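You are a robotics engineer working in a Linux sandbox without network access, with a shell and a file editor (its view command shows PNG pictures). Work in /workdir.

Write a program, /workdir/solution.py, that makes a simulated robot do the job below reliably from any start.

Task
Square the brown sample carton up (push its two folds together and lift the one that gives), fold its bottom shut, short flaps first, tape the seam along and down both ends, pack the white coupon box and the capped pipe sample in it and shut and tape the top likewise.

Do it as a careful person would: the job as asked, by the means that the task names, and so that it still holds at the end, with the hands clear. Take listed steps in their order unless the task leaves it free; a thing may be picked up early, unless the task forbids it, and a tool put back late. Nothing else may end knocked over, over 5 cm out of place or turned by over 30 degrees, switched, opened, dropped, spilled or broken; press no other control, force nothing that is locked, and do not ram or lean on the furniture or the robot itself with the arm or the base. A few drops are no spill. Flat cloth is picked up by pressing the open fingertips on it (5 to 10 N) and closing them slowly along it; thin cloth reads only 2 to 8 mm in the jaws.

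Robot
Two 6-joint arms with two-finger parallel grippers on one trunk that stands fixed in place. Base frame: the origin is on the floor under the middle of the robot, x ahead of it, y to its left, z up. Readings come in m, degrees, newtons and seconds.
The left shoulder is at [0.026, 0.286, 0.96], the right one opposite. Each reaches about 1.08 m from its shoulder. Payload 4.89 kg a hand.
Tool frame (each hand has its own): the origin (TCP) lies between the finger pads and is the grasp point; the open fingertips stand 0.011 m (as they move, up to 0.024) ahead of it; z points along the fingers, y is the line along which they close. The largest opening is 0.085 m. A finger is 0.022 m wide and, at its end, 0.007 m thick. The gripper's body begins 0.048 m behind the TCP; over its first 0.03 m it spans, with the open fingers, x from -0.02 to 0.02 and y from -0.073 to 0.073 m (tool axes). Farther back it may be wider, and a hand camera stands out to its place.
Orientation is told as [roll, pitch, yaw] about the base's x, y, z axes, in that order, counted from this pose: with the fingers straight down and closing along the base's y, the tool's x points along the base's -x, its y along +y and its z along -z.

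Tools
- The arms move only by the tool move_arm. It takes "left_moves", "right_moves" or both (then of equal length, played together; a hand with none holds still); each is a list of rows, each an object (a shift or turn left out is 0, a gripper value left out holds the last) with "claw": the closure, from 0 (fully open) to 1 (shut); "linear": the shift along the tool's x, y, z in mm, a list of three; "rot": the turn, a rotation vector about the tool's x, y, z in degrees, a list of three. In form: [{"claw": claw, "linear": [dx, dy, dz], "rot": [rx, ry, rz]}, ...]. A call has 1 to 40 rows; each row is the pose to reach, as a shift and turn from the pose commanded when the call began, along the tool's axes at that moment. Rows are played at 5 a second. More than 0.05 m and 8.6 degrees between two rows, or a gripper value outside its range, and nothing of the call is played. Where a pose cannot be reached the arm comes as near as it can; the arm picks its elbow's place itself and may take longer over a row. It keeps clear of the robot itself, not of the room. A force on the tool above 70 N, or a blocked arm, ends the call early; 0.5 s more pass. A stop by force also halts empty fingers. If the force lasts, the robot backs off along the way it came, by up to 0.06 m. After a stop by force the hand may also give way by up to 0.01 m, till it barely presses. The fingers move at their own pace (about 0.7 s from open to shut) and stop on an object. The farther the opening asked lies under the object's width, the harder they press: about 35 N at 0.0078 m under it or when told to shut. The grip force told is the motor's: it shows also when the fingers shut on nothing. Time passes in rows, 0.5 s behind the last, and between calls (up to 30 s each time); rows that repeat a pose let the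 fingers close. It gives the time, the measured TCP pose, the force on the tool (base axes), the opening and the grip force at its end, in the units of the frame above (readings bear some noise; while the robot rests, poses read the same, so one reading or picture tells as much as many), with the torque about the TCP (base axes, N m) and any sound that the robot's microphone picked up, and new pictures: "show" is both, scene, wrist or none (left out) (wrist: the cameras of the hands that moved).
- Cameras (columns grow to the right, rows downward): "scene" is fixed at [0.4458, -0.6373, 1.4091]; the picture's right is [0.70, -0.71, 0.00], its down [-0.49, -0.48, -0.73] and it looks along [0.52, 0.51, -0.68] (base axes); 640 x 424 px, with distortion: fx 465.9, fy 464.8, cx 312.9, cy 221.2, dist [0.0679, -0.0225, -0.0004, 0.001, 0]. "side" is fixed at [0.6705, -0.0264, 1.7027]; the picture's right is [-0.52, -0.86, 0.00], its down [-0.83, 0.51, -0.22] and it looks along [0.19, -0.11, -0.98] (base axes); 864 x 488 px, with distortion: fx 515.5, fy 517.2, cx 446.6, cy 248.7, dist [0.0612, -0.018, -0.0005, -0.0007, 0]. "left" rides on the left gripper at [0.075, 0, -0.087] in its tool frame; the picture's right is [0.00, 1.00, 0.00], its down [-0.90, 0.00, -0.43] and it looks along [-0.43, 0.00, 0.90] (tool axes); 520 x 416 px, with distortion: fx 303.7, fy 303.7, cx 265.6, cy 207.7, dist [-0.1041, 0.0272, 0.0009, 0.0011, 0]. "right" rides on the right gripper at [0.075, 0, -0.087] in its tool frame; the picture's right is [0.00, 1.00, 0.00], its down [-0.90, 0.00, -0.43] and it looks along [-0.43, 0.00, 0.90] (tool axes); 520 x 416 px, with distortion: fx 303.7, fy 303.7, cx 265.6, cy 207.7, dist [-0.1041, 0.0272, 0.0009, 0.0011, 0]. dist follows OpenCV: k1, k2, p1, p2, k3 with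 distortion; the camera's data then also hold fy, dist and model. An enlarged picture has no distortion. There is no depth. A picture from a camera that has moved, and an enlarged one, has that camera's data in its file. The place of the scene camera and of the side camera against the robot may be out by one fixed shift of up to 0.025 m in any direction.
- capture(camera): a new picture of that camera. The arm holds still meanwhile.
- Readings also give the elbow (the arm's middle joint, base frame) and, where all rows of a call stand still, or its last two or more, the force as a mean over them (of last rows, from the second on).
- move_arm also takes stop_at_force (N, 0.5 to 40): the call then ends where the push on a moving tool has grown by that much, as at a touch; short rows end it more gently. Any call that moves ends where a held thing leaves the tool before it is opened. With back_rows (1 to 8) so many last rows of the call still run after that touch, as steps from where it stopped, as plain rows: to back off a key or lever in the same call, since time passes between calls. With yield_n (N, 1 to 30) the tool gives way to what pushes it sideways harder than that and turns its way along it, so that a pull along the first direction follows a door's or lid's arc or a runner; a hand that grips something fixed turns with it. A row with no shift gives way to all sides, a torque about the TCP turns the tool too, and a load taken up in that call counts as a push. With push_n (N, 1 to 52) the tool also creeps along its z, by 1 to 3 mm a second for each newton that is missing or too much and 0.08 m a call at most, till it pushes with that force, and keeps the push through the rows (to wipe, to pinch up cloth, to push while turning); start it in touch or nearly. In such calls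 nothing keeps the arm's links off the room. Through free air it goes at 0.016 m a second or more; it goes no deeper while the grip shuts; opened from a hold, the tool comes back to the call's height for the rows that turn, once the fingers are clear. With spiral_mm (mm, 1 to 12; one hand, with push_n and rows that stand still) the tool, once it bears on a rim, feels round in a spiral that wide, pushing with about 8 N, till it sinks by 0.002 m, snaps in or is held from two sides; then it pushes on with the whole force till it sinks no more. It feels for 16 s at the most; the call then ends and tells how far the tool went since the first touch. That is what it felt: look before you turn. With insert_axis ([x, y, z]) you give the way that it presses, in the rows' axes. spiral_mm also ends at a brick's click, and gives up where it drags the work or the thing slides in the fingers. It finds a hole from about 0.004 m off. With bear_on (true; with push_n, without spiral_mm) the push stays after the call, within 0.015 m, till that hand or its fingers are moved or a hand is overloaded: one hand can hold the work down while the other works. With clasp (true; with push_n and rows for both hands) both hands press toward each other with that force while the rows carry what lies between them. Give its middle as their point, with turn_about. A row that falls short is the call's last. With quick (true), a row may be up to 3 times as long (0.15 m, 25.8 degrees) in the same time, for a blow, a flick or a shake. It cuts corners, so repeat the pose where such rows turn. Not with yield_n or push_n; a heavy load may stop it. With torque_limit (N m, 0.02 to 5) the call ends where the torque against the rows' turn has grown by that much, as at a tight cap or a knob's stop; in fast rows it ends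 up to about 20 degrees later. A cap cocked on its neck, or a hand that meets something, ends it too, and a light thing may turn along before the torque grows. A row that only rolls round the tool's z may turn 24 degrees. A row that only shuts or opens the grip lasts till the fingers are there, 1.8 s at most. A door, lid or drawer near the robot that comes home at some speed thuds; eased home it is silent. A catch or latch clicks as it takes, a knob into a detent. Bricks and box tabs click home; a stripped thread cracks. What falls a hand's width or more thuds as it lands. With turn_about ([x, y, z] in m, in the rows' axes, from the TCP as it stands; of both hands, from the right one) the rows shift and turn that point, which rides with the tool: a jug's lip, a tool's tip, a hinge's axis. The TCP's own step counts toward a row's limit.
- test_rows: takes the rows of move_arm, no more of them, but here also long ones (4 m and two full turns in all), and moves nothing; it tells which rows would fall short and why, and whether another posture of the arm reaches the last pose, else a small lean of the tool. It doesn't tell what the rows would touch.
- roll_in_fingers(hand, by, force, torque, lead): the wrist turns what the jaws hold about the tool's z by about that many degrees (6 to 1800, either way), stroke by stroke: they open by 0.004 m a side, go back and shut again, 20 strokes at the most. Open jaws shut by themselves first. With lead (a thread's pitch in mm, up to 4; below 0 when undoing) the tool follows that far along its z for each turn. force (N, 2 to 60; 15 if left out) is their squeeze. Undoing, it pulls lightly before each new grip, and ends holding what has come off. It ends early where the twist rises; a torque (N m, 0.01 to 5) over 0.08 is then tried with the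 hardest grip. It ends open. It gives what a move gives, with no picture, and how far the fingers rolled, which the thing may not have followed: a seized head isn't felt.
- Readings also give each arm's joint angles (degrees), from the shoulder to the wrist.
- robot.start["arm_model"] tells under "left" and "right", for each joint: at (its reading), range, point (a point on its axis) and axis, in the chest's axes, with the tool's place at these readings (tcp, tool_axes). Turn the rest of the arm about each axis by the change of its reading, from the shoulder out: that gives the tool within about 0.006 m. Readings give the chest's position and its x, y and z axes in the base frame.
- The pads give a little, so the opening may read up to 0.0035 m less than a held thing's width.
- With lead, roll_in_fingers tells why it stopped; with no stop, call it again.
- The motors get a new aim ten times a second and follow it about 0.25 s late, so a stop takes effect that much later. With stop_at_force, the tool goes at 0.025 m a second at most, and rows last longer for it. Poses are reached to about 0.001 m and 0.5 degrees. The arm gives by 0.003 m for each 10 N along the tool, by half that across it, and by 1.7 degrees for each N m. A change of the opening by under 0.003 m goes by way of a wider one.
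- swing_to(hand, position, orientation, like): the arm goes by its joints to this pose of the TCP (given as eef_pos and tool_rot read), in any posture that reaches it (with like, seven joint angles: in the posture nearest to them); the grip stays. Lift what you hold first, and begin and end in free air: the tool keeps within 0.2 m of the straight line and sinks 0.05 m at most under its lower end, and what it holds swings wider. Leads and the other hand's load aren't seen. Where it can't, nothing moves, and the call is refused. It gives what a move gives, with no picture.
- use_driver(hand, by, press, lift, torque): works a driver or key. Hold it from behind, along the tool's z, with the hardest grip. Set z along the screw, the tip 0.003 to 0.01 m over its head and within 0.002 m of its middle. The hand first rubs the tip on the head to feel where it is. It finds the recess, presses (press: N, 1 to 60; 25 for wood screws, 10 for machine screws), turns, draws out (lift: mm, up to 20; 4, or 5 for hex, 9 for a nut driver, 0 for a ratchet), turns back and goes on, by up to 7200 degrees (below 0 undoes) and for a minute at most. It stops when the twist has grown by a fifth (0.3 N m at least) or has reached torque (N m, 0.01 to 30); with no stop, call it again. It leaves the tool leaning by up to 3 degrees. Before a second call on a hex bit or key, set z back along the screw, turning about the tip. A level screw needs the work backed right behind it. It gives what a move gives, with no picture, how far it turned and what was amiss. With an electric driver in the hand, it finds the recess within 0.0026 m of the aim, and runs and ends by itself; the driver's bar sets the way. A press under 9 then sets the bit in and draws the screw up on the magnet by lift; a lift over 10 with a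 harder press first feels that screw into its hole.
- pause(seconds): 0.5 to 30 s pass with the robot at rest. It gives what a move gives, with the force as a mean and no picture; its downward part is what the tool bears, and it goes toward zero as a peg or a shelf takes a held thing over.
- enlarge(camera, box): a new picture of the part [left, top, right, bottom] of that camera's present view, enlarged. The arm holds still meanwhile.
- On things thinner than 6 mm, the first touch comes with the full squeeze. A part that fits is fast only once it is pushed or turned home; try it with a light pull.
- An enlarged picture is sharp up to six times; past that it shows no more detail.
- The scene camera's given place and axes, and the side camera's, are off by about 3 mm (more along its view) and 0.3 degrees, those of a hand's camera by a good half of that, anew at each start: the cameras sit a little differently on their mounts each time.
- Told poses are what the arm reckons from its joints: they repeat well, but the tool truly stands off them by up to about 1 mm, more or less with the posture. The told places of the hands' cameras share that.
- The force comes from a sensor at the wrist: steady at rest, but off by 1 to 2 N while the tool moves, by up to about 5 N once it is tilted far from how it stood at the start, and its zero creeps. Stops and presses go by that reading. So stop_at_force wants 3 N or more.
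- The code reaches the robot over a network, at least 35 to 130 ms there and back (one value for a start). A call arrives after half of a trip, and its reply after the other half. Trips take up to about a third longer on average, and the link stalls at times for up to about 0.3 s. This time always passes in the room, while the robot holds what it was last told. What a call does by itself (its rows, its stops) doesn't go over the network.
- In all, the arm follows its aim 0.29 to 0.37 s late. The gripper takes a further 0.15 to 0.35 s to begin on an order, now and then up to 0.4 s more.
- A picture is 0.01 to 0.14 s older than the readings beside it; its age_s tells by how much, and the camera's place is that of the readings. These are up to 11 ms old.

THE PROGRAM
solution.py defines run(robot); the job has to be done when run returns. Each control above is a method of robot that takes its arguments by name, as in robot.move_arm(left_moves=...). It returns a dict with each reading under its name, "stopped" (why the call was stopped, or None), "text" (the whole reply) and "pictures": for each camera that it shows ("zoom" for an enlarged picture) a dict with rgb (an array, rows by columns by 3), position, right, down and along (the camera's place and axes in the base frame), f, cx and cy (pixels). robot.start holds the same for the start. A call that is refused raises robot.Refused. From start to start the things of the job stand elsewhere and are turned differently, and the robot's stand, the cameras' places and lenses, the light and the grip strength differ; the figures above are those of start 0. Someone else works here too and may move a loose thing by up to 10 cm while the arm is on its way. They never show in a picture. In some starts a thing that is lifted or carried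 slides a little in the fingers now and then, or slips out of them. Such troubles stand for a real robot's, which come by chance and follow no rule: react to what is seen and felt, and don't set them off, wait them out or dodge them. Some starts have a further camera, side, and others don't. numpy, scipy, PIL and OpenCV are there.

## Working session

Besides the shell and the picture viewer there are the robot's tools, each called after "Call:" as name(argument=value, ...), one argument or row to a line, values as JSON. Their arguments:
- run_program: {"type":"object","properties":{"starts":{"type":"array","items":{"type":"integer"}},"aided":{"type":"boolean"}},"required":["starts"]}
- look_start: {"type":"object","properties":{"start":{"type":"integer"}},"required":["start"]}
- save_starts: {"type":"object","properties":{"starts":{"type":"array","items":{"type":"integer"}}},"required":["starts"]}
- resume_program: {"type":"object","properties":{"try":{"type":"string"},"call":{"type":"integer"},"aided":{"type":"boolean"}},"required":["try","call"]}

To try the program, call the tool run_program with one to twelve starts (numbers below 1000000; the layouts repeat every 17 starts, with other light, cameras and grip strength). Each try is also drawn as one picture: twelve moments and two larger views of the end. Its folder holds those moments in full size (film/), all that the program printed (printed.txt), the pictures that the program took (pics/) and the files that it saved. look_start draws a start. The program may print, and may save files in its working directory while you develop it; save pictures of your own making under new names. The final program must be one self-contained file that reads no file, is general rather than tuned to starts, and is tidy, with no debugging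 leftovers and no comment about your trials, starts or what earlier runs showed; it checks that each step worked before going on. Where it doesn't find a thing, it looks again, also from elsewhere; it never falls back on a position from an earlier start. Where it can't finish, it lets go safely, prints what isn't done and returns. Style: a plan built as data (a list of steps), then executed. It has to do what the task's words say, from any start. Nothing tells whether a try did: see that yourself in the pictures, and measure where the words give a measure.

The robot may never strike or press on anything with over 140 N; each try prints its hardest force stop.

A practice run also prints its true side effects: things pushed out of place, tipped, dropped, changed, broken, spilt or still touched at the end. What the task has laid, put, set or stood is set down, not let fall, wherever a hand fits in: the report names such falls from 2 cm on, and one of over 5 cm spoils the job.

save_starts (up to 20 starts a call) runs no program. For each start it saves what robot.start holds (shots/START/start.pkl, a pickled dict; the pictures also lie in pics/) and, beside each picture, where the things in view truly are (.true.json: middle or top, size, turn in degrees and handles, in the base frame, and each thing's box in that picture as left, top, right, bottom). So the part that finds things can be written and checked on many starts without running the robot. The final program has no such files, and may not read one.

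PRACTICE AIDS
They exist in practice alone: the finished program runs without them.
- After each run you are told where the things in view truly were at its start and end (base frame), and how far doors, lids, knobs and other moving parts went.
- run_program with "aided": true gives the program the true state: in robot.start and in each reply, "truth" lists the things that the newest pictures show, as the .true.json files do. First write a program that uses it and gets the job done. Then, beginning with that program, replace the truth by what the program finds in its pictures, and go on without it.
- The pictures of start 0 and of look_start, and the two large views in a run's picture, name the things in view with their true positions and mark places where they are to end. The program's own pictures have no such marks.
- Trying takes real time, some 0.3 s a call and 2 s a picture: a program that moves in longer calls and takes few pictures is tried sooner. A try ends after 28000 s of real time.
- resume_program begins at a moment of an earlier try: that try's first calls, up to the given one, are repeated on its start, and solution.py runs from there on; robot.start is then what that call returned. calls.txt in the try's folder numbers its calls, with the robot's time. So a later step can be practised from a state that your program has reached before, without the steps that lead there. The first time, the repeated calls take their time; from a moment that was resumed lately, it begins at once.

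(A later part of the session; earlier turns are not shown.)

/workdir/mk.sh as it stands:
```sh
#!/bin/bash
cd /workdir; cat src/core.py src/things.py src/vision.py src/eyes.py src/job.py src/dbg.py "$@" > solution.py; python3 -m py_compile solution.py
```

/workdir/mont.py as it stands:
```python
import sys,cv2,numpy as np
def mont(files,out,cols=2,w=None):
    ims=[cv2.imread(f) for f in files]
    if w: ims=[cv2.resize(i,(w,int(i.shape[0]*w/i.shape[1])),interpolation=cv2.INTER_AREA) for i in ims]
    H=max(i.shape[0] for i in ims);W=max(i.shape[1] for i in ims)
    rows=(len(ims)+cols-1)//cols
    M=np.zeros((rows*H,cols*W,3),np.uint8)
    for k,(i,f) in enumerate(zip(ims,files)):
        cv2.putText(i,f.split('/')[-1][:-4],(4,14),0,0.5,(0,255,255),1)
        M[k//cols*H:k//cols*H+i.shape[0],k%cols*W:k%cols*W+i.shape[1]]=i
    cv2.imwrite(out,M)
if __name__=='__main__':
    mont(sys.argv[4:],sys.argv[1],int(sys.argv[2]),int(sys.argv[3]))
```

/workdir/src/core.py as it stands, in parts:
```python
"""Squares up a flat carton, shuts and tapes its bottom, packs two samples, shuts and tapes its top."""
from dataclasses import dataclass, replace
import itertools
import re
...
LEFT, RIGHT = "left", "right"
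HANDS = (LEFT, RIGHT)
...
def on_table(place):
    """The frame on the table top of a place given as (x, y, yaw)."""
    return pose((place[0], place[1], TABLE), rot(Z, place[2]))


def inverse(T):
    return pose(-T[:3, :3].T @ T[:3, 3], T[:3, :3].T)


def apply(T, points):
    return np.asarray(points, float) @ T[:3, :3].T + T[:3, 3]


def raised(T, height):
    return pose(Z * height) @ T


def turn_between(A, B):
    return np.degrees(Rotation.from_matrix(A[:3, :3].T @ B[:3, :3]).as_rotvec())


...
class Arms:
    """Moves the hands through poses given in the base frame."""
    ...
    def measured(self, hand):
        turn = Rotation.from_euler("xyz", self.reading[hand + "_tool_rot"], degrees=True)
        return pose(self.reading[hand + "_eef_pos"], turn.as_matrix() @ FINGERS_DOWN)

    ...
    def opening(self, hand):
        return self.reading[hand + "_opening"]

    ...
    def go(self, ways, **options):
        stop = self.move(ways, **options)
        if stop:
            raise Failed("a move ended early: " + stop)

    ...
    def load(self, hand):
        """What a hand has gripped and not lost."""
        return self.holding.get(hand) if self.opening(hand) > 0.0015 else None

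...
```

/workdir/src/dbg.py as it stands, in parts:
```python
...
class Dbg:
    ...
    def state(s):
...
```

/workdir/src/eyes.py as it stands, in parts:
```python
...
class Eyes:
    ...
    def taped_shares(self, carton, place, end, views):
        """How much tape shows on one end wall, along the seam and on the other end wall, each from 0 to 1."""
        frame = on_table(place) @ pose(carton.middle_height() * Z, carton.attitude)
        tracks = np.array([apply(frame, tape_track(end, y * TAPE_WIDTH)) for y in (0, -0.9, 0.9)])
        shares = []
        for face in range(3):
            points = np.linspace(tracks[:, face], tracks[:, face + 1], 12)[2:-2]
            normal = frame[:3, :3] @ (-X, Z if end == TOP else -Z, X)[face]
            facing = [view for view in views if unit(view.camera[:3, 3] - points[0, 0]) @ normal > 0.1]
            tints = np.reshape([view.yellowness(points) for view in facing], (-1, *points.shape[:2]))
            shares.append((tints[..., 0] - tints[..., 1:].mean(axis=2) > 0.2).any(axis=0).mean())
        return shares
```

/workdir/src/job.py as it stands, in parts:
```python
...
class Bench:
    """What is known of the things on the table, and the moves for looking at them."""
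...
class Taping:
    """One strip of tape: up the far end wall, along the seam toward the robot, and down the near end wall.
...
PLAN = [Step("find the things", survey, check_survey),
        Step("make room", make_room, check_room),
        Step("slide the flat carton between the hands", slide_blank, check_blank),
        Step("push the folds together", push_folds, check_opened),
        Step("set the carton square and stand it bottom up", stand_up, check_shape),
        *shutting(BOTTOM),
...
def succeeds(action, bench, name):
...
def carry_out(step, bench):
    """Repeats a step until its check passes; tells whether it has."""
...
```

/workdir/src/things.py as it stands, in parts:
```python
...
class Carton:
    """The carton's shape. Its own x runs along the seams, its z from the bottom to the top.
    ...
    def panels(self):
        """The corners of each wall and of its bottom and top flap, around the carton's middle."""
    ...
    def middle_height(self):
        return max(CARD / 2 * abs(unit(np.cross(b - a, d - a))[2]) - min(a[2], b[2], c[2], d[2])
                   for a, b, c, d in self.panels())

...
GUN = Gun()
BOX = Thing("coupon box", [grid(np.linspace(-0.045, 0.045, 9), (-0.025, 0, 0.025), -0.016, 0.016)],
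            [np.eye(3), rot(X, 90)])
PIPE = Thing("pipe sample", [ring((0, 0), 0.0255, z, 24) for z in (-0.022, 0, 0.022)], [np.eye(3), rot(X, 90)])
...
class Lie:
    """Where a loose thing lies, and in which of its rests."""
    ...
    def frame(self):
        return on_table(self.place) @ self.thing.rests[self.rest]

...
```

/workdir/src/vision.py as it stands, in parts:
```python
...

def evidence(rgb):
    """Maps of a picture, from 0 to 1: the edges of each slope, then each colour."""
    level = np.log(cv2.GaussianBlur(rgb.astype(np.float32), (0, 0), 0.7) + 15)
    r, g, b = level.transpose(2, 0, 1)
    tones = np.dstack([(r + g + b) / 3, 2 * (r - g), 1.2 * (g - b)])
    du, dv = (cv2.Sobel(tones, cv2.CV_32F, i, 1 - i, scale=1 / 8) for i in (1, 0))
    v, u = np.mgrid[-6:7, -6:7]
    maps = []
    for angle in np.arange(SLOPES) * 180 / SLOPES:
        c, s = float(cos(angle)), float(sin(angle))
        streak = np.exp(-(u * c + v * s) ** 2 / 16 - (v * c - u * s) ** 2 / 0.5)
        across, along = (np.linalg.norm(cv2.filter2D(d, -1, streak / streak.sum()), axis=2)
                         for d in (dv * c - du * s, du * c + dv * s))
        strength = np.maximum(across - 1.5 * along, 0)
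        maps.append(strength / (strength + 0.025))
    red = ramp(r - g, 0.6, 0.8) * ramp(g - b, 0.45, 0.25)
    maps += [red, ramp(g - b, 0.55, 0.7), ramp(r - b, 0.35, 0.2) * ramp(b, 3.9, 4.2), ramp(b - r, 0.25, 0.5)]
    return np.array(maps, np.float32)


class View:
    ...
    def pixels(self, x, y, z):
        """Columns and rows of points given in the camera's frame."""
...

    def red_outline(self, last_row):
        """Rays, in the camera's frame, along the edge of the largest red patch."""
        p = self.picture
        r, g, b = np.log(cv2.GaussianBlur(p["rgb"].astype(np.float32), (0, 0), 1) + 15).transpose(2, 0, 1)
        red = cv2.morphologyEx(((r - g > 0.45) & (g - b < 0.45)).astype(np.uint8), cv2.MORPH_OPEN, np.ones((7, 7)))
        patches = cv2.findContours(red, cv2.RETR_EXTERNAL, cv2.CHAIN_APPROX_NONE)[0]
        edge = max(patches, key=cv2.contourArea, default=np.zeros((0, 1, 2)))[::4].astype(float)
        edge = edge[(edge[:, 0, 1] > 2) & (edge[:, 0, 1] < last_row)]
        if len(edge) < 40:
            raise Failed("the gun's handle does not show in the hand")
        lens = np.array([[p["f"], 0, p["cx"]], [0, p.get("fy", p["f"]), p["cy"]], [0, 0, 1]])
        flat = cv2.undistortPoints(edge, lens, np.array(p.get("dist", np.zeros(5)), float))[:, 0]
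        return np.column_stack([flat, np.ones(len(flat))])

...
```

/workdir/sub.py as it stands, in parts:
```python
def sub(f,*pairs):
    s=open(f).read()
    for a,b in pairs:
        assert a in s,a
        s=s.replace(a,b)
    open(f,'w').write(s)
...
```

```bash
cd /workdir && cat src/dbg.py exp/debug.py exp/stubs.py mock.py res.sh st.sh lg.sh last.sh lk.py vt.py sub.py exp/resume.py exp/close.py
```

```text
np.set_printoptions(precision=4, suppress=True, linewidth=200)
class Dbg:
    def __init__(s, robot):
        s.r=robot; s.start=robot.start; s.Refused=robot.Refused; s.n=0; s.truth={}; s.last=robot.start; s.upd(robot.start); s.log=open('log.txt','w')
    def upd(s,r):
        s.fresh={t['name'].replace('brown sample carton ',''):t for t in (r.get('truth') or [])} if not isinstance(r.get('truth'),dict) else {t['name'].replace('brown sample carton ',''):t for t in r['truth']['things']}
        s.truth.update(s.fresh)
    def p(s,*a):
        _print(*a,file=s.log,flush=True)
    def state(s):
        o=[]
        for n,t in s.fresh.items():
            if 'flap' in n and abs(t['now'])>=1: o.append(''.join(w[0] for w in n.split()[:2])+'=%d'%round(t['now']))
        o.sort()
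        w=[t['now'] if 'back' not in n else 180-t['now'] for n,t in s.fresh.items() if 'wall' in n]
        if w: o.insert(0,'W=%.1f'%w[0])
        c=s.fresh.get('brown sample carton')
        if c: o.append('C[%d,%d,%d] y%d t%d'%(*[round(v*1000) for v in c['centre']],c['yaw'],c['tilt']))
        return ' '.join(o)
    def __getattr__(s,name):
        f=getattr(s.r,name)
        def g(**k):
            r=f(**k); s.n+=1; s.upd(r)
            line='#%d %s'%(s.n,name if name!='move_arm' else '')
            if 'left_eef_pos' in r:
                s.last=r
                for h in ('left','right'):
                    if h+'_moves' in k or name!='move_arm' or np.linalg.norm(r[h+'_wrist_force'])>4:
                        line+=' %s%s F%s o%.1f'%(h[0].upper(),[round(v*1000) for v in r[h+'_eef_pos']],r[h+'_wrist_force'],r[h+'_opening']*1000)
                line=line.replace(', ',',')
                extra=[l for l in r['text'].split('\n') if not l.startswith(('left_','right_','time_s','chest','left joints allow','right joints allow','stops so far'))]
                if extra: line+=' | '+' '.join(extra).replace('the force on the tool changed by as much as was asked; the commanded pose now lies on the row\'s line, as far along as the tool got','touch')[:300]
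            if name not in('capture','enlarge'): s.p(line,s.state())
            return r
        return g
    def snap(s,tag,at=None,size=0.25,cams=('scene','side')):
        for c in cams:
            if c in('left','right') or at is None: im=s.capture(camera=c)['pictures'][c]['rgb']
            else:
                if not isinstance(s.__dict__.get('cam_'+c),dict):
                    s.__dict__['cam_'+c]=s.start.get('pictures',{}).get(c) or s.capture(camera=c)['pictures'][c]
                p=s.__dict__['cam_'+c]; d=np.asarray(at)-p['position']; z=d@p['along']
                u=p['cx']+p['f']*(d@p['right'])/z; v=p['cy']+p['f']*(d@p['down'])/z; r=p['f']*size/z*0.75
                H,W=p['rgb'].shape[:2]
                im=s.enlarge(camera=c,box=[int(max(0,u-r)),int(max(0,v-r)),int(min(W,u+r)),int(min(H,v+r))])['pictures']['zoom']['rgb']
            cv2.imwrite('s%03d_%s_%s.png'%(s.n,tag,c),im[...,::-1])
        s.p('  snap',tag,'#%d'%s.n,s.state())
import pickle,traceback,time
NAMES={'coupon box':'white coupon box','pipe sample':'capped pipe sample','tape gun':'red tape gun'}
_Eyes=Eyes
class Eyes(_Eyes):
    k=0
    def views(s,hands):
        s.last=v=_Eyes.views(s,hands); s.k+=1
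        pics={}
        for h,w in zip(hands,v):
            p=dict(w.picture); p['rgb']=cv2.imencode('.png',p['rgb'])[1]; p['opening']=s.arms.opening(h); p['tool']=s.arms.measured(h); pics[h]=p
        s.rec=dict(pics=pics,truth=dict(s.robot.truth),step=s.robot.step,call=s.robot.n,tools={h:s.arms.measured(h) for h in HANDS}); s.save()
        return v
    def save(s,**k):
        s.rec.update(k); pickle.dump(s.rec,open('look%03d.pkl'%s.k,'wb'))
    def find_carton(s,shapes,guess,*a,**k):
        R=s.robot; R.truth.pop('brown sample carton',None); t0=time.time()
        shape,place=_Eyes.find_carton(s,shapes,guess,*a,**k)
        s.save(kind='carton',shapes=[(c.attitude,c.corner,c.bottom,c.top) for c in shapes],guess=guess,place=place,best=list(shapes).index(shape))
        t=R.truth.get('brown sample carton')
        front=apply(raised(on_table(place),shape.middle_height()),shape.panels()[0].mean(axis=0))
        R.p('  look%d carton'%s.k,place,np.round(s.scores,2),shape.corner,shape.bottom,shape.top,'err',t and (np.round((front-t['centre'])*1000,1),t['yaw'],t['tilt']),'%.1fs'%(time.time()-t0))
        return shape,place
    def find_thing(s,thing,*a,**k):
        R=s.robot; R.truth.pop(NAMES[thing.name],None); t0=time.time()
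        place=_Eyes.find_thing(s,thing,*a,**k); s.save(kind=thing.name,place=place)
        t=R.truth.get(NAMES[thing.name]); e=None
        if t and place is not None: e=np.round((place[:2]-(t['handles'][0] if thing is GUN else t['centre'])[:2])*1000,1),t['yaw']
        R.p('  look%d'%s.k,thing.name,place,np.round(s.scores,2),'err',e,'%.1fs'%(time.time()-t0))
        return place
    def gun_in_hand(s):
        g=_Eyes.gun_in_hand(s); s.save(kind='held'); t=s.robot.truth.get('red tape gun'); e=None
        if t:
            G=g@inverse(s.arms.measured(RIGHT)); h,c=apply(G,t['handles'][0]),apply(G,t['centre']); e=np.round([h[0]*1000,(h+(c-h)*2.52)[2]*1000-29],1)
        s.robot.p('  look%d held'%s.k,s.fit.x.round(1),'cost %.2f'%(s.fit.cost/len(s.fit.fun)),'err',e); return g
import base64,io
class _P(pickle.Pickler):
    def persistent_id(s,o):
        if o is BOX or o is PIPE or o is GUN: return o.name
        if isinstance(o,Carton): return ('c',o.attitude.tolist(),o.corner,o.bottom,o.top)
class _U(pickle.Unpickler):
    def persistent_load(s,i): return Carton(np.array(i[1]),*i[2:]) if isinstance(i,tuple) else {t.name:t for t in(BOX,PIPE,GUN)}[i]
RESUME=None
_print=print
def run(robot):
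    global print
    R=Dbg(robot); print=lambda *a:(R.p('!!',*a),_print(str(a)[:110])); job=Job(R); first=0
    if RESUME:
        first,R.n,state=_U(io.BytesIO(base64.b64decode(RESUME))).load(); job.__dict__.update(state); job.arms.holding={h:GUN for h in HANDS if robot.start[h+'_gripper_force']>15 and robot.start[h+'_opening']>0.002}
    for k,(name,step,*args) in enumerate(PLAN):
        if k<first: continue
        R.step=name; R.p('==',k,name,'@%d'%R.n)
        _P(open('state%02d.pkl'%k,'wb')).dump((k,R.n,{a:b for a,b in job.__dict__.items() if a not in('arms','eyes')}))
        try: ok=job.carry_out(name,step,*args)
        except Exception as e:
            R.p('CRASH',traceback.format_exc()[-900:]); ok=False
        if not ok: print('FAILED',name); return
    print('DONE')
P={S.BOX:np.array([.844,-.059,67]),S.PIPE:np.array([.651,-.096,0]),S.GUN:np.array([.76,-.62,5.])}
S.Eyes.find_carton=lambda s,shapes,guess,*a,**k:(shapes[3 if shapes[0].corner==S.FLAT and len(shapes)>3 else 0],np.array([.72,-.36,17]) if guess is None else np.array(guess))
def ft(s,thing,*a,**k):
    if sys._getframe(2).f_code.co_name=='set_aside': P[thing]=np.array([*s.arms.told['left'][:2,3],0])
    return P[thing]
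S.Eyes.find_thing=ft
S.Eyes.gun_in_hand=lambda s:S.GUN.grasp
S.Arms.check_grip=lambda *a:None
S.Arms.press_down=lambda s,h,at,f:s.go({h:at(0)})
def force(s,h):
    f=sys._getframe(1).f_locals
    return 7*f['normal'] if 'normal' in f else np.zeros(3)
S.Arms.force=force
# smoke test: runs solution.py against a kinematic mock with stub eyes
import sys,os,pickle,numpy as np,importlib.util
sys.path.insert(0,'/workdir'); import kin
os.makedirs('/tmp/mock',exist_ok=True); os.chdir('/tmp/mock')
spec=importlib.util.spec_from_file_location('sol','/workdir/solution.py'); S=importlib.util.module_from_spec(spec); sys.modules['sol']=S; spec.loader.exec_module(S)
from scipy.spatial.transform import Rotation as Ro
class Robot:
    class Refused(Exception): pass
    def __init__(s):
        s.start=kin.S; s.q={h:kin.q0(h) for h in S.HANDS}; s.T={h:kin.fk(h,s.q[h]) for h in S.HANDS}; s.o={h:.085 for h in S.HANDS}; s.n=0; s.rows=0
    def poses(s,h,rows): return [s.T[h]@S.pose(np.array(r['linear'])/1000,Ro.from_rotvec(np.radians(r['rot'])).as_matrix()) for r in rows]
    def reply(s,text=''):
        r=dict(text=text,stopped=None,pictures=kin.S['pictures'])
        for h in S.HANDS: r.update({h+'_eef_pos':s.T[h][:3,3].tolist(),h+'_tool_rot':Ro.from_matrix(s.T[h][:3,:3]@S.FINGERS_DOWN).as_euler('xyz',degrees=True),h+'_wrist_force':[0,0,0],h+'_moment':[0,0,0],h+'_opening':s.o[h],h+'_gripper_force':0})
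        return r
    def move_arm(s,**k):
        s.n+=1
        for h in S.HANDS:
            rows=k.get(h+'_moves')
            if not rows: continue
            assert len(rows)<=40; A=s.T[h]; w=0
            for T in s.poses(h,rows):
                assert np.linalg.norm((T-A)[:3,3])<=.05 and np.linalg.norm(S.turn_between(A,T))<=8.6; A=T
                s.q[h],e,_=kin.ik(h,T,s.q[h]); w=max(w,e)
            if w>.003: print('  reach',h,sys._getframe(4).f_code.co_name,sys._getframe(3).f_code.co_name,T[:3,3],round(w,3))
            s.T[h]=T
            if 'claw' in rows[-1]: s.o[h]=max(.022,.085*(1-rows[-1]['claw']))
        return s.reply('heard: rip snap')
    def test_rows(s,**k):
        (n,rows),=k.items(); h=n[:-6]; q=s.q[h]
        for T in s.poses(h,rows):
            q,e,_=kin.ik(h,T,q)
            if e>.002: return dict(text='fall short')
        return dict(text='ok')
    def capture(s,camera): return dict(pictures=kin.S['pictures'])
    def pause(s,**k): return s.reply()
exec(open('/workdir/exp/stubs.py').read())
r=Robot(); S.run(r); print('mock calls',r.n); os.system('grep -A12 CRASH log.txt')
#!/bin/bash
# res.sh runprefix stepno  -> builds solution.py for resume, prints call number
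cd /workdir; d=$(ls -d runs/${1}* | tail -1); f=$(find $d -name $(printf 'state%02d.pkl' $2))
echo "RESUME='$(base64 -w0 $f)'" > exp/resume.py; ./mk.sh exp/debug.py exp/resume.py $3; echo $d; grep "== $2 " $(find $d -name log.txt)
#!/bin/bash
# st.sh runprefix : troubles per start
cd /workdir; for d in $(ls -dv runs/${1}*); do echo "## $d"; awk '/^==/{s=$2} /^#/{c=$1} /^!!/{print "  step",s,c,substr($0,4)} /CRASH/{print} /thud/{print "  thud",c}' $d/log.txt | sed "s/Trouble at the step '[^']*'//; s/; the commanded.*//; s/a move ended early//" | cut -c1-170; done
#!/bin/bash
# lg.sh [from-pattern] [run-prefix]
cd /workdir; d=$(ls -d runs/${2}* | tail -1); echo $d; sed -n "/${1:-==}/,\$p" $(find $d -name log.txt) | sed 's/the commanded pose is now the measured one//; s/array//'
#!/bin/bash
# last.sh cols width pattern
cd /workdir; d=$(ls -d runs/* | tail -1); echo $d; f=$(find $d -name log.txt); [ -z "$Q" ] && cat $f; python3 mont.py v/a.png ${1:-3} ${2:-500} $(ls $(dirname $f)/s[0-9]*${3}*.png)
# lk.py cols run:look ...
import sys,pickle,glob,cv2,numpy as np
ims=[]
for a in sys.argv[2:]:
    r,k=a.split(':'); L=pickle.load(open(glob.glob('/workdir/runs/%s*/**/look%03d.pkl'%(r,int(k)),recursive=True)[0],'rb'))
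    for h,p in L['pics'].items():
        im=cv2.resize(cv2.imdecode(p['rgb'],1)[...,::-1],(520,416)).copy(); cv2.putText(im,a+h,(5,15),0,.5,(0,255,255)); ims.append(im)
c=int(sys.argv[1]); ims+=[ims[0]*0]*(-len(ims)%c)
cv2.imwrite('/workdir/v/b.png',np.vstack([np.hstack(ims[i:i+c]) for i in range(0,len(ims),c)]))
import pickle,time,glob,sys,json
exec(''.join(open('/workdir/src/%s.py'%n).read() for n in('core','things','vision')))
np.set_printoptions(precision=4,suppress=True,linewidth=200)
CAMT=pose([0.075,0,-0.087],np.column_stack([Y,unit([-0.9026,0,-0.4305]),unit([-0.4305,0,0.9026])]))
def mkview(p,opening=0.085):
    p=dict(p)
    if p['rgb'].ndim<3: p['rgb']=cv2.imdecode(p['rgb'],1)
    cam=pose(p['position'],np.column_stack([p[k] for k in('right','down','along')]))
    return View(p,p.get('tool',cam@inverse(CAMT)),p.get('opening',opening))
def draw(v,items,sc=2):
    im=cv2.resize(v.picture['rgb'][...,::-1],None,fx=sc,fy=sc,interpolation=cv2.INTER_CUBIC)
    cv2.drawContours(im,cv2.findContours(cv2.resize(v.clear,None,fx=sc,fy=sc),cv2.RETR_LIST,1)[0],-1,(255,0,0),1)
    for m,T in items:
        if np.shape(T)!=(4,4): T=on_table(T)
        C=inverse(v.camera)@T; s=m.visible_from(inverse(C)[:3,3])
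        for (a,b),l in zip(np.column_stack(v.pixels(*apply(C,m.points[s]).T)),m.layers[s]):
            cv2.circle(im,(int((a+.5)*sc),int((b+.5)*sc)),1,(0,255,0) if l<SLOPES else (255,255,0),-1)
    return im
def sheet(ims,cols,out='/workdir/v/a.png'):
    ims=list(ims)+[ims[0]*0]*(-len(ims)%cols)
    cv2.imwrite(out,np.vstack([np.hstack(ims[i:i+cols]) for i in range(0,len(ims),cols)]))
def sub(f,*pairs):
    s=open(f).read()
    for a,b in pairs:
        assert a in s,a
        s=s.replace(a,b)
    open(f,'w').write(s)
def between(f,a,b,new):
    s=open(f).read(); i=s.index(a); j=s.index(b,i); open(f,'w').write(s[:i]+new+s[j:])
RESUME='gASVXwMAAAAAAABLCUtifZQojAZjYXJ0b26UKIwBY5RdlChdlChHP/AAAAAAAABHPLAAAAAAAABHOXAAAAAAAABlXZQoRzywAAAAAAAAR7/wAAAAAAAAR7ywAAAAAAAAZV2UKEcAAAAAAAAAAEc8sAAAAAAAAEe/8AAAAAAAAGVlR0BWgAAAAAAAR0BWgAAAAAAAR0BJAAAAAAAAhpRHAAAAAAAAAABHAAAAAAAAAACGlHSUUYwMY2FydG9uX3BsYWNllIwWbnVtcHkuX2NvcmUubXVsdGlhcnJheZSMDF9yZWNvbnN0cnVjdJSTlIwFbnVtcHmUjAduZGFycmF5lJOUSwCFlEMBYpSHlFKUKEsBSwOFlGgOjAVkdHlwZZSTlIwCZjiUiYiHlFKUKEsDjAE8lE5OTkr/////Sv////9LAHSUYolDGAaBlUOLbOc/iUFg5dAiq78o2I1/erzhv5R0lGKMBnBsYWNlc5R9lCiMCmNvdXBvbiBib3iUUWgNaBBLAIWUaBKHlFKUKEsBSwOFlGgaiUMY+CkCq4a+6T+YZ3dE8AvJPwAAAAAAAMA8lHSUYowLcGlwZSBzYW1wbGWUUWgNaBBLAIWUaBKHlFKUKEsBSwOFlGgaiUMYfll7Uu3m5T8ytRWdjdDIPwAAAAAAAAAAlHSUYowIdGFwZSBndW6UUWgNaBBLAIWUaBKHlFKUKEsBSwOFlGgaiUMYfTk4BuQH6T9Ba1FNG4rhv50MAL9aIBPAlHSUYnWMCGd1bl9ob21llGgNaBBLAIWUaBKHlFKUKEsBSwOFlGgaiUMYrxCBie0F6T/MIzZlcH3hv9MLEBNV7hHAlHSUYowJZ3VuX2dyYXNwlGgNaBBLAIWUaBKHlFKUKEsBSwRLBIaUaBqJQ4BIhxVZfjbqvwAAAAAAAAAAeEl8+Lxa4j/sUbgeheuhPwAAAAAAAAAAAAAAAAAA8D8AAAAAAAAAAAAAAAAAAAAAeEl8+Lxa4r8AAAAAAAAAAEiHFVl+Nuq/uB6F61G4nj8AAAAAAAAAAAAAAAAAAAAAAAAAAAAAAAAAAAAAAADwP5R0lGKMBHNwb3SUaA1oEEsAhZRoEoeUUpQoSwFLA4WUaBqJQxiF61G4HoXnP5qZmZmZmam/AAAAAAAAAACUdJRidYeULg=='
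def run(robot):
    R=Dbg(robot); job=Job(R); a=job.arms; c=R.truth['inside']['top'] if 'inside' in R.truth and 'top' in R.truth['inside'] else [.737,-.05]
    a.go({RIGHT:pose([c[0]-.19,c[1],.83],pitched(45))},hold=2); R.snap('near',cams=('right',))
    a.go({RIGHT:pose([c[0]-.04,c[1],.99],pitched(-15))},hold=2); R.snap('top',cams=('right',))
    a.go({RIGHT:pose([.6,-.4,1.1],pitched(0))})
    a.move({LEFT:pose([c[0]+.15,c[1]+.08,.95],rot(Z,-150)@pitched(-10))},hold=2); R.snap('far',cams=('left',))
```

```bash
cd /workdir && grep -n "def pack" -A42 old/src_ctx4b/job.py; ls runs/034_start2 | head -20; ls runs/034_start2 | wc -l; ls runs | tail -15; python3 - <<'E'
import pickle
L=pickle.load(open('/workdir/runs/034_start6/look020.pkl','rb'))
print(L.keys()); 
for k,v in L['truth'].items(): print(k,v)
E
```

```text
154:    def pack(self, sample, side):
155-        arms = self.arms
156-        self.look_down(LEFT, self.places[sample], 0.25)
157-        self.see(sample, LEFT)
158-        if apart(self.places[sample], arms.feet[LEFT]) > 0.88:
159-            self.set_aside(sample)
160-        grip = self.pick(sample)
161-        knuckles = pose([0, 0, 0.074])
162-
163-        def inside(height, tilt):
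164-            axes = rot(Y, -side * tilt) @ leaning(LEFT, 0)
165-            return on_table(self.carton_place) @ pose(Z * (grip[2, 3] - TABLE + 0.085 + height), axes) @ knuckles
166-
167-        arms.go({LEFT: [raised(grip, 0.2), inside(0.19, 0)]}, hold=1)
168-        arms.go({LEFT: [inside(0.05, 0), inside(0.04, 20), inside(0.01, 20)]}, spin=15, stop_at_force=12)
169-        arms.move({LEFT: inside(-0.01, 20)}, speed=0.012, stop_at_force=4)
170-        arms.set_claw([LEFT], claw_for(sample.width + 0.01))
171-        arms.go({LEFT: [inside(0.012, 17), inside(0.035, 14), inside(0.06, 0), inside(0.19, 0)]}, speed=0.06, hold=2)
172-        if self.eyes.find_thing(sample, LEFT, self.carton_place, 0.08, 2 * CARD) is None:
173-            raise Failed(f"the {sample.name} does not show in the carton")
174-        del self.places[sample]
175-        self.withdraw()
176-        self.see_carton()
177-
178-    # ------------------------------------------------------------ squaring up
179-
180-    def slide_blank(self):
181-        arms = self.arms
182-        self.see_carton()
183-        start, goal = on_table(self.carton_place), on_table(self.spot - [0, HALF_WIDTH, 0])
184-
185-        def finger(hand, frame, height):
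186-            point = apply(frame, [0, 0.14 * SIDE[hand], 0.0105 - 0.002 * SIDE[hand] + height])
187-            return fingertips_at(point, rot(Z, -50 * SIDE[hand]) @ pitched(35), 1.0, 1)
188-
189-        arms.go(for_both(lambda h: [finger(h, start, 0.12), finger(h, start, 0.012)]), claw=1.0)
190-        arms.go(for_both(lambda h: finger(h, start, -0.004)), speed=0.03, hold=2)
191-        arms.go(for_both(lambda h: [finger(h, blend(start, goal, t), -0.004) for t in np.linspace(0, 1, 9)]),
192-                speed=0.08, hold=2)
193-        self.carton_place = self.spot - [0, HALF_WIDTH, 0]
194-        self.withdraw()
195-        self.see_carton()
196-
calls.txt
film
film.png
log.txt
look001.pkl
look002.pkl
look003.pkl
look004.pkl
look005.pkl
look006.pkl
look007.pkl
look008.pkl
look009.pkl
look010.pkl
look011.pkl
look012.pkl
look013.pkl
look014.pkl
look015.pkl
look016.pkl
81
033_start4
033_start5
033_start6
033_start7
033_start8
033_start9
034_start2
034_start3
034_start4
034_start5
034_start6
034_start7
034_start8
034_start9
035_start3
dict_keys(['pics', 'truth', 'step', 'call', 'tools', 'kind', 'place'])
inside {'name': 'brown sample carton inside', 'top': [0.731, -0.041, 0.911], 'size': [0.208, 0.138], 'yaw': 180.0}
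right bottom flap {'name': 'brown sample carton right bottom flap', 'centre': [0.656, -0.041, 0.915], 'handles': [[0.686, -0.018, 0.916]], 'moves': 'turns', 'axis': [0.02, 1.0, 0.0], 'pivot': [0.618, -0.04, 0.913], 'now': 87.4, 'shut_open': [90.0, 0.0]}
back bottom flap {'name': 'brown sample carton back bottom flap', 'centre': [0.729, -0.09, 0.943], 'handles': [[0.693, -0.068, 0.963]], 'moves': 'turns', 'axis': [-1.0, 0.0, 0.0], 'pivot': [0.728, -0.118, 0.917], 'now': 47.4, 'shut_open': [90.0, 0.0]}
right wall {'name': 'brown sample carton right wall', 'centre': [0.618, -0.041, 0.866], 'moves': 'turns', 'axis': [0.0, 0.0, 1.0], 'pivot': [0.621, 0.035, 0.866], 'now': 89.1, 'shut_open': [90.0, 0.0]}
back wall {'name': 'brown sample carton back wall', 'centre': [0.728, -0.118, 0.866], 'moves': 'turns', 'axis': [0.0, 0.0, 1.0], 'pivot': [0.618, -0.115, 0.866], 'now': 90.9, 'shut_open': [90.0, 0.0]}
right top flap {'name': 'brown sample carton right top flap', 'centre': [0.618, -0.04, 0.782], 'handles': [[0.618, -0.04, 0.752]], 'moves': 'turns', 'axis': [-0.02, -1.0, 0.0], 'pivot': [0.618, -0.04, 0.82], 'now': -0.0, 'shut_open': [90.0, 0.0]}
back top flap {'name': 'brown sample carton back top flap', 'centre': [0.728, -0.117, 0.778], 'handles': [[0.728, -0.116, 0.748]], 'moves': 'turns', 'axis': [1.0, 0.0, 0.0], 'pivot': [0.728, -0.118, 0.816], 'now': 1.7, 'shut_open': [90.0, 0.0]}
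front bottom flap {'name': 'brown sample carton front bottom flap', 'centre': [0.731, 0.008, 0.943], 'handles': [[0.767, -0.015, 0.963]], 'moves': 'turns', 'axis': [1.0, 0.0, 0.0], 'pivot': [0.731, 0.036, 0.917], 'now': 48.1, 'shut_open': [90.0, 0.0]}
left bottom flap {'name': 'brown sample carton left bottom flap', 'centre': [0.803, -0.041, 0.915], 'handles': [[0.773, -0.064, 0.916]], 'moves': 'turns', 'axis': [-0.02, -1.0, 0.0], 'pivot': [0.842, -0.041, 0.913], 'now': 87.5, 'shut_open': [90.0, 0.0]}
left wall {'name': 'brown sample carton left wall', 'centre': [0.842, -0.041, 0.866], 'moves': 'turns', 'axis': [0.0, 0.0, 1.0], 'pivot': [0.838, -0.116, 0.866], 'now': 89.1, 'shut_open': [90.0, 0.0]}
front top flap {'name': 'brown sample carton front top flap', 'centre': [0.731, 0.036, 0.778], 'handles': [[0.731, 0.035, 0.748]], 'moves': 'turns', 'axis': [-1.0, 0.0, 0.0], 'pivot': [0.731, 0.036, 0.816], 'now': 0.5, 'shut_open': [90.0, 0.0]}
capped pipe sample {'name': 'capped pipe sample', 'centre': [0.783, 0.182, 0.762], 'size': [0.051, 0.051, 0.044], 'yaw': -20.0, 'tilt': 0, 'foot_top_z': [0.74, 0.784]}
left top flap {'name': 'brown sample carton left top flap', 'centre': [0.842, -0.041, 0.782], 'handles': [[0.842, -0.041, 0.752]], 'moves': 'turns', 'axis': [0.02, 1.0, 0.0], 'pivot': [0.842, -0.041, 0.82], 'now': 0.0, 'shut_open': [90.0, 0.0]}
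leaflet {'name': 'leaflet', 'centre': [1.171, -0.208, 0.873], 'size': [0.42, 0.193, 0.265], 'yaw': -82.0, 'tilt': 0, 'foot_top_z': [0.74, 1.005]}
white coupon box {'name': 'white coupon box', 'centre': [0.655, 0.193, 0.756], 'size': [0.09, 0.05, 0.032], 'yaw': 0.0, 'tilt': 0, 'foot_top_z': [0.74, 0.772]}
blue stake {'name': 'blue stake', 'centre': [0.897, -0.86, 0.783], 'size': [0.012, 0.012, 0.075], 'yaw': -90.0, 'tilt': 0, 'foot_top_z': [0.746, 0.821]}
spare tape roll {'name': 'spare tape roll', 'centre': [1.14, -0.68, 0.764], 'size': [0.106, 0.106, 0.048], 'yaw': 30.0, 'tilt': 0, 'foot_top_z': [0.74, 0.788]}
short pipe {'name': 'short pipe', 'centre': [0.815, -0.994, 0.771], 'size': [0.034, 0.14, 0.034], 'yaw': 0.0, 'tilt': 0, 'foot_top_z': [0.755, 0.788]}
brown sample carton {'name': 'brown sample carton', 'centre': [0.731, 0.036, 0.866], 'size': [0.22, 0.101, 0.004], 'yaw': 180.0, 'tilt': 90, 'foot_top_z': [0.816, 0.917]}
red tape gun {'name': 'red tape gun', 'centre': [0.817, -0.577, 0.769], 'size': [0.307, 0.125, 0.058], 'yaw': 16.0, 'tilt': 0, 'foot_top_z': [0.74, 0.798], 'handles': [[0.731, -0.619, 0.769]]}
```

```bash
cd /workdir && ls runs/035_start3 runs/035_start3/pics && python3 mont.py v/a.png 3 520 runs/035_start3/s0*.png
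```

```text
runs/035_start3:
calls.txt
film
film.png
log.txt
pics
printed.txt
s002_near_right.png
s004_top_right.png
s007_far_left.png
solution.py

runs/035_start3/pics:
418_right.json
418_right.png
420_right.json
420_right.png
422_right.json
422_right.png
425_left.json
425_left.png
```

View /workdir/v/a.png

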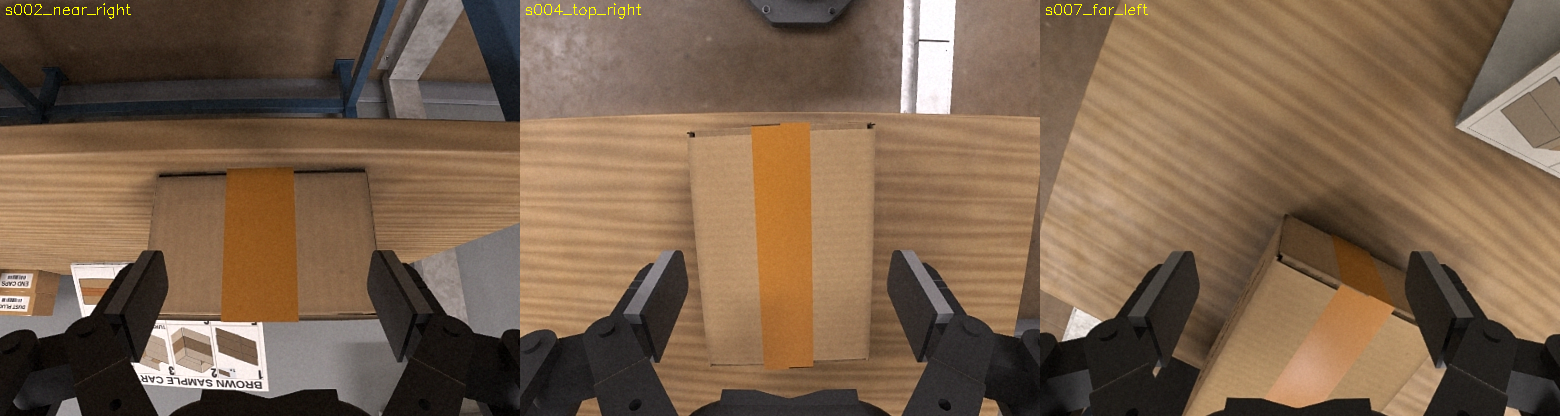

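```bash
cd /workdir && python3 - <<'E'
from sub import *
sub('src/core.py',("from dataclasses import dataclass, replace\n","from collections import namedtuple\nfrom dataclasses import dataclass, replace\nfrom functools import partial\n"))
sub('src/vision.py',('''def evidence(rgb):
    """Maps of a picture, from 0 to 1: the edges of each slope, then each colour."""
    level = np.log(cv2.GaussianBlur(rgb.astype(np.float32), (0, 0), 0.7) + 15)
    r, g, b = level.transpose(2, 0, 1)
''','''def log_levels(rgb, blur):
    return np.log(cv2.GaussianBlur(rgb.astype(np.float32), (0, 0), blur) + 15).transpose(2, 0, 1)


def evidence(rgb):
    """Maps of a picture, from 0 to 1: the edges of each slope, then each colour."""
    r, g, b = log_levels(rgb, 0.7)
'''),
('''        r, g, b = np.log(cv2.GaussianBlur(p["rgb"].astype(np.float32), (0, 0), 1) + 15).transpose(2, 0, 1)
''','''        r, g, b = log_levels(p["rgb"], 1)
'''),
('''    def red_outline(self''','''    def warmth(self, points):
        """How much more red than blue shows at each point; NaN where the picture does not show it."""
        r, _, b = log_levels(self.picture["rgb"], 1.5)
        u, v = self.pixels(*np.moveaxis(apply(inverse(self.camera), points), -1, 0))
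        spots = np.clip(v, 0, r.shape[0] - 1).astype(int), np.clip(u, 0, r.shape[1] - 1).astype(int)
        return np.where(self.clear[spots], (r - b)[spots], np.nan)

    def red_outline(self'''))
sub('src/eyes.py',('view.yellowness(points)','view.warmth(points)'))
E
cat > exp/debug.py <<'E'
import pickle,traceback,time
NAMES={'coupon box':'white coupon box','pipe sample':'capped pipe sample','tape gun':'red tape gun'}
_locate=locate; SCORES=[]
def locate(*a,**k):
    r=_locate(*a,**k); SCORES.append(round(float(r[0]),2)); return r
_Eyes=Eyes
class Eyes(_Eyes):
    k=0
    def views(s,hands):
        s.last=v=_Eyes.views(s,hands); s.k+=1
        pics={}
        for h,w in zip(hands,v):
            p=dict(w.picture); p['rgb']=cv2.imencode('.png',p['rgb'])[1]; p['opening']=s.arms.opening(h); p['tool']=s.arms.measured(h); pics[h]=p; w.k=s.k
        s.rec=dict(pics=pics,truth=dict(s.robot.truth),step=s.robot.step,call=s.robot.n,tools={h:s.arms.measured(h) for h in HANDS}); s.save()
        return v
    def save(s,**k):
        s.rec.update(k); pickle.dump(s.rec,open('look%03d.pkl'%s.k,'wb'))
    def find_carton(s,shapes,views,middle,reach):
        R=s.robot; t0=time.time(); SCORES.clear()
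        found=_Eyes.find_carton(s,shapes,views,middle,reach)
        if found is None: R.p('  look%d carton NONE'%s.k,SCORES); return None
        shape,place=found
        s.save(kind='carton',shapes=[(c.attitude,c.corner,c.bottom,c.top) for c in shapes],guess=middle,place=place,best=list(shapes).index(shape),views=[v.k for v in views])
        t=R.truth.get('brown sample carton')
        front=apply(raised(on_table(place),shape.middle_height()),shape.panels()[0].mean(axis=0))
        R.p('  look%d carton'%s.k,place,SCORES,shape.corner,shape.bottom,shape.top,'err',t and (np.round((front-t['centre'])*1000,1),t['yaw'],t['tilt']),'%.1fs'%(time.time()-t0))
        return found
    def find_thing(s,thing,views,*a,**k):
        R=s.robot; t0=time.time(); SCORES.clear()
        lie=_Eyes.find_thing(s,thing,views,*a,**k); s.save(kind=thing.name,place=lie and lie.place,rest=lie and lie.rest,args=a,views=[v.k for v in views])
        t=R.truth.get(NAMES[thing.name]); e=t and (t['centre'],t['yaw'],t['tilt'])
        if t and lie: e=np.round((apply(lie.frame(),GUN.middle if thing is GUN else np.zeros(3))-t['centre'])*1000,1),t['yaw'],t['tilt']
        R.p('  look%d'%s.k,thing.name,lie and (lie.rest,lie.place),SCORES,'err',e,'%.1fs'%(time.time()-t0))
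        return lie
    def gun_in_hand(s):
        g=_Eyes.gun_in_hand(s); s.save(kind='held'); t=s.robot.truth.get('red tape gun'); e=None
        if t:
            G=g@inverse(s.arms.measured(RIGHT)); h,c=apply(G,t['handles'][0]),apply(G,t['centre']); e=np.round([h[0]*1000,(h+(c-h)*2.52)[2]*1000-29],1)
        s.robot.p('  look%d held'%s.k,((g-GUN.grasp)[:3,3]*1000).round(1),turn_between(GUN.grasp,g)[1].round(1),'err',e); return g
    def taped_shares(s,carton,place,end,views):
        r=_Eyes.taped_shares(s,carton,place,end,views); s.save(kind='tape',shape=(carton.attitude,carton.corner,carton.bottom,carton.top),place=place,end=end,views=[v.k for v in views])
        s.robot.p('  look%d tape'%s.k,np.round(r,2)); return r
import base64,io
class _P(pickle.Pickler):
    def persistent_id(s,o):
        if o is BOX or o is PIPE or o is GUN: return o.name
        if isinstance(o,Carton): return ('c',o.attitude.tolist(),o.corner,o.bottom,o.top)
        if isinstance(o,Lie): return ('l',o.thing.name,o.rest,list(map(float,o.place)))
class _U(pickle.Unpickler):
    def persistent_load(s,i):
        T={t.name:t for t in(BOX,PIPE,GUN)}
        if not isinstance(i,tuple): return T[i]
        return Carton(np.array(i[1]),*i[2:]) if i[0]=='c' else Lie(T[i[1]],i[2],np.array(i[3]))
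RESUME=None; LAST=99; PRELUDE=None
_print=print
def run(robot):
    global print
    R=Dbg(robot); print=lambda *a:(R.p('!!',*a),_print(str(a)[:110])); bench=Bench(R); first=0; R.step='start'
    if RESUME:
        first,R.n,state=_U(io.BytesIO(base64.b64decode(RESUME))).load()
        if 'places' in state: state['lies']={t:Lie(t,0,p) for t,p in state.pop('places').items()}
        bench.__dict__.update(state); bench.arms.holding={h:GUN for h in HANDS if robot.start[h+'_gripper_force']>15 and robot.start[h+'_opening']>0.002}
    try:
        if PRELUDE: first=PRELUDE(bench,R)
        for k,step in enumerate(PLAN):
            if not first<=k<=LAST: continue
            R.step=step.name; R.p('==',k,step.name,'@%d'%R.n)
            _P(open('state%02d.pkl'%k,'wb')).dump((k,R.n,{a:b for a,b in bench.__dict__.items() if a not in('arms','eyes')}))
            if not carry_out(step,bench): succeeds(let_go,bench,'let go'); print('FAILED',step.name); return
    except Exception as e:
        R.p('CRASH',traceback.format_exc()[-900:]); print('CRASH'); return
    print('DONE')
E
cat > exp/stubs.py <<'E'
P={S.BOX:S.Lie(S.BOX,0,np.array([.844,-.059,67])),S.PIPE:S.Lie(S.PIPE,0,np.array([.651,-.096,0])),S.GUN:S.Lie(S.GUN,0,np.array([.76,-.62,5.]))}
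S.Eyes.find_carton=lambda s,shapes,views,middle,reach:(shapes[3 if shapes[0].corner==S.FLAT and len(shapes)>3 else 0],np.array([.72,-.36,17]) if reach[0]>.15 else np.array(middle))
def ft(s,thing,views,near,*a,**k):
    if sys._getframe(2).f_code.co_name=='put_aside': P[thing]=S.Lie(thing,0,np.array([*s.arms.told['left'][:2,3],0]))
    if sys._getframe(1).f_code.co_name=='check_packed': return S.Lie(thing,0,near+[.03,0,0])
    return P[thing]
S.Eyes.find_thing=ft
S.Eyes.gun_in_hand=lambda s:S.GUN.grasp
_ts=S.Eyes.taped_shares
S.Eyes.taped_shares=lambda s,*a:[1+0*v for v in _ts(s,*a)]
S.Arms.check_grip=lambda *a:None
S.Arms.press_down=lambda s,h,at,f:s.go({h:at(0)})
S.Taping.pressing=lambda s,n:7
E
./mk.sh exp/debug.py && time python3 mock.py
```

```text
  reach left close_in go [ 0.8408 -0.0632  0.8524] 0.352
  reach right stand_up go [ 0.5803 -0.2576  0.7921] 0.016
  reach left withdraw lift_clear [0.709  0.0618 1.06  ] 2.676
  reach left withdraw go [0.635 0.15  1.16 ] 3.103
  reach left reach_for_flaps go [0.705  0.1068 1.0387] 0.548
  reach left reach_for_flaps go [0.705  0.1068 0.9787] 0.256
  reach left sweep go [0.705  0.012  0.9401] 0.234
  reach left sweep go [0.705 0.033 0.889] 0.199
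  reach left sweep go [0.705  0.0232 0.9668] 0.211
  reach left withdraw lift_clear [0.705  0.0232 1.06  ] 0.323
  reach left withdraw go [0.635 0.15  1.16 ] 0.683
  reach left swing go [ 0.6282 -0.05    1.034 ] 2.791
  reach left swing go [ 0.6282 -0.05    0.974 ] 2.769
  reach left grip set_claw [ 0.6282 -0.05    0.974 ] 2.814
  reach left swing go [0.735  0.0268 0.974 ] 2.775
  reach left swing set_claw [0.735  0.0268 0.974 ] 0.968
  reach left withdraw lift_clear [0.735  0.0268 1.06  ] 1.045
  reach left withdraw go [0.635 0.15  1.16 ] 1.003
  reach left reach_for_flaps go [0.735  0.0721 1.0357] 0.555
  reach left reach_for_flaps go [0.735  0.0721 0.9757] 0.292
  reach left sweep go [ 0.735  -0.0088  0.961 ] 0.408
  reach left sweep go [ 0.735  -0.0183  0.9335] 0.445
  reach left sweep go [0.735  0.0208 0.9841] 0.429
  reach left withdraw lift_clear [0.735  0.0208 1.06  ] 0.277
  reach left withdraw go [0.635 0.15  1.16 ] 0.683
  reach left hold_flaps_shut go [ 0.686  -0.051   1.0133] 0.631
  reach left <lambda> go [ 0.686  -0.051   0.9333] 0.325
  reach left along_the_seam go [0.755  0.0914 0.9833] 0.538
  reach left along_the_seam go [ 0.755  -0.0086  0.9413] 0.547
  reach left <lambda> go [ 0.755  -0.0086  0.9333] 0.575
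  reach left withdraw lift_clear [ 0.755  -0.0086  1.06  ] 0.568
  reach left withdraw go [0.635 0.15  1.16 ] 0.683
  reach left withdraw lift_clear [0.635 0.15  1.16 ] 0.683
  reach left withdraw go [0.635 0.15  1.16 ] 0.683
  reach left succeeds check_tape [0.865 0.04  0.986] 0.753
  reach left withdraw lift_clear [0.865 0.04  1.06 ] 0.797
  reach left withdraw go [0.635 0.15  1.16 ] 0.849
  reach left withdraw lift_clear [0.635 0.15  1.16 ] 0.683
  reach left withdraw go [0.635 0.15  1.16 ] 0.683
  reach left tip_over go [0.7288 0.0798 1.0091] 0.595
  reach left tip_over go [0.7288 0.0798 0.8591] 0.547
  reach left tip_over go [0.7288 0.0448 0.8591] 0.542
  reach left roll_over go [0.7286 0.0448 0.8678] 0.477
  reach left roll_over go [0.7286 0.0448 0.8608] 0.349
  reach left tip_over go [0.7286 0.0798 0.8608] 0.322
  reach left withdraw lift_clear [0.7286 0.0798 1.06  ] 0.517
  reach left withdraw go [0.635 0.15  1.16 ] 0.683
  reach left tip_over go [0.7188 0.0798 1.0072] 0.595
  reach left tip_over go [0.7188 0.0798 0.8572] 0.582
  reach left tip_over go [0.7188 0.0448 0.8572] 0.577
  reach left roll_over go [0.7386 0.0448 0.8165] 0.513
  reach left roll_over go [0.7386 0.0448 0.8095] 0.356
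  reach left tip_over go [0.7386 0.0798 0.8095] 0.332
  reach left withdraw lift_clear [0.7386 0.0798 1.06  ] 0.506
  reach left withdraw go [0.635 0.15  1.16 ] 0.683
  reach left swing go [0.735  0.0268 0.9608] 0.898
  reach left swing go [0.735  0.0268 0.9008] 0.863
  reach left grip set_claw [0.735  0.0268 0.9008] 0.904
  reach left swing go [ 0.6582 -0.05    0.9008] 2.798
  reach left swing set_claw [ 0.6582 -0.05    0.9008] 2.762
  reach left withdraw lift_clear [ 0.6582 -0.05    1.06  ] 2.783
  reach left withdraw go [0.635 0.15  1.16 ] 2.574
  reach left view_of lift_clear [0.635 0.15  1.16 ] 0.683
  reach left pack view_of [0.5497 0.195  1.06  ] 0.807
("Trouble at 'pack the coupon box': the coupon box is out of reach",)
  reach left let_go set_claw [0.5497 0.195  1.06  ] 0.807
  reach left let_go lift_clear [0.5497 0.195  1.06  ] 0.807
  reach left withdraw lift_clear [0.5497 0.195  1.06  ] 0.807
  reach left withdraw go [0.635 0.15  1.16 ] 0.76
  reach left withdraw lift_clear [0.635 0.15  1.16 ] 0.683
  reach left withdraw go [0.635 0.15  1.16 ] 0.683
  reach left check_packed go [ 0.735 -0.05   0.97 ] 0.61
  reach left withdraw lift_clear [ 0.735 -0.05   1.06 ] 0.771
  reach left withdraw go [0.635 0.15  1.16 ] 0.724
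  reach left view_of lift_clear [0.635 0.15  1.16 ] 0.683
  reach left pack view_of [0.675 0.195 1.06 ] 0.669
("Trouble at 'pack the pipe sample': the pipe sample is out of reach",)
  reach left let_go set_claw [0.675 0.195 1.06 ] 0.669
  reach left let_go lift_clear [0.675 0.195 1.06 ] 0.669
  reach left withdraw lift_clear [0.675 0.195 1.06 ] 0.669
  reach left withdraw go [0.635 0.15  1.16 ] 0.683
  reach left withdraw lift_clear [0.635 0.15  1.16 ] 0.683
  reach left withdraw go [0.635 0.15  1.16 ] 0.683
  reach left check_packed go [ 0.735 -0.05   0.97 ] 0.612
  reach left withdraw lift_clear [ 0.735 -0.05   1.06 ] 0.653
  reach left withdraw go [0.635 0.15  1.16 ] 0.738
  reach left reach_for_flaps go [0.735  0.1068 0.9655] 0.545
  reach left reach_for_flaps go [0.735  0.1068 0.9055] 0.279
  reach left sweep go [0.735  0.012  0.8669] 0.356
  reach left sweep go [0.735  0.033  0.8158] 0.316
  reach left sweep go [0.735  0.0232 0.8936] 0.31
  reach left withdraw lift_clear [0.735  0.0232 1.06  ] 0.354
  reach left withdraw go [0.635 0.15  1.16 ] 0.683
  reach left swing go [ 0.6582 -0.05    0.9608] 2.795
  reach left swing go [ 0.6582 -0.05    0.9008] 2.789
  reach left grip set_claw [ 0.6582 -0.05    0.9008] 2.758
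  reach left swing go [0.735  0.0268 0.9008] 2.706
  reach left swing set_claw [0.735  0.0268 0.9008] 0.906
  reach left withdraw lift_clear [0.735  0.0268 1.06  ] 1.046
  reach left withdraw go [0.635 0.15  1.16 ] 0.923
  reach left reach_for_flaps go [0.735  0.0721 0.9625] 0.555
  reach left reach_for_flaps go [0.735  0.0721 0.9025] 0.48
  reach left sweep go [ 0.735  -0.0088  0.8878] 0.493
  reach left sweep go [ 0.735  -0.0183  0.8603] 0.345
  reach left sweep go [0.735  0.0208 0.9109] 0.427
  reach left withdraw lift_clear [0.735  0.0208 1.06  ] 0.362
  reach left withdraw go [0.635 0.15  1.16 ] 0.683
  reach left hold_flaps_shut go [ 0.686  -0.051   0.9401] 0.631
  reach left <lambda> go [ 0.686  -0.051   0.8601] 0.243
  reach left along_the_seam go [0.755  0.0914 0.9101] 0.597
  reach left along_the_seam go [ 0.755  -0.0086  0.8681] 0.672
  reach left <lambda> go [ 0.755  -0.0086  0.8601] 0.645
  reach left withdraw lift_clear [ 0.755  -0.0086  1.06  ] 0.612
  reach left withdraw go [0.635 0.15  1.16 ] 0.683
  reach left withdraw lift_clear [0.635 0.15  1.16 ] 0.683
  reach left withdraw go [0.635 0.15  1.16 ] 0.683
  reach left succeeds check_tape [0.865  0.04   0.9128] 0.646
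  reach left withdraw lift_clear [0.865 0.04  1.06 ] 0.797
  reach left withdraw go [0.635 0.15  1.16 ] 0.853
  reach left withdraw lift_clear [0.635 0.15  1.16 ] 0.683
  reach left withdraw go [0.635 0.15  1.16 ] 0.683
('DONE',)
mock calls 290
real	1m18.278s
user	1m17.734s
sys	0m0.432s
```

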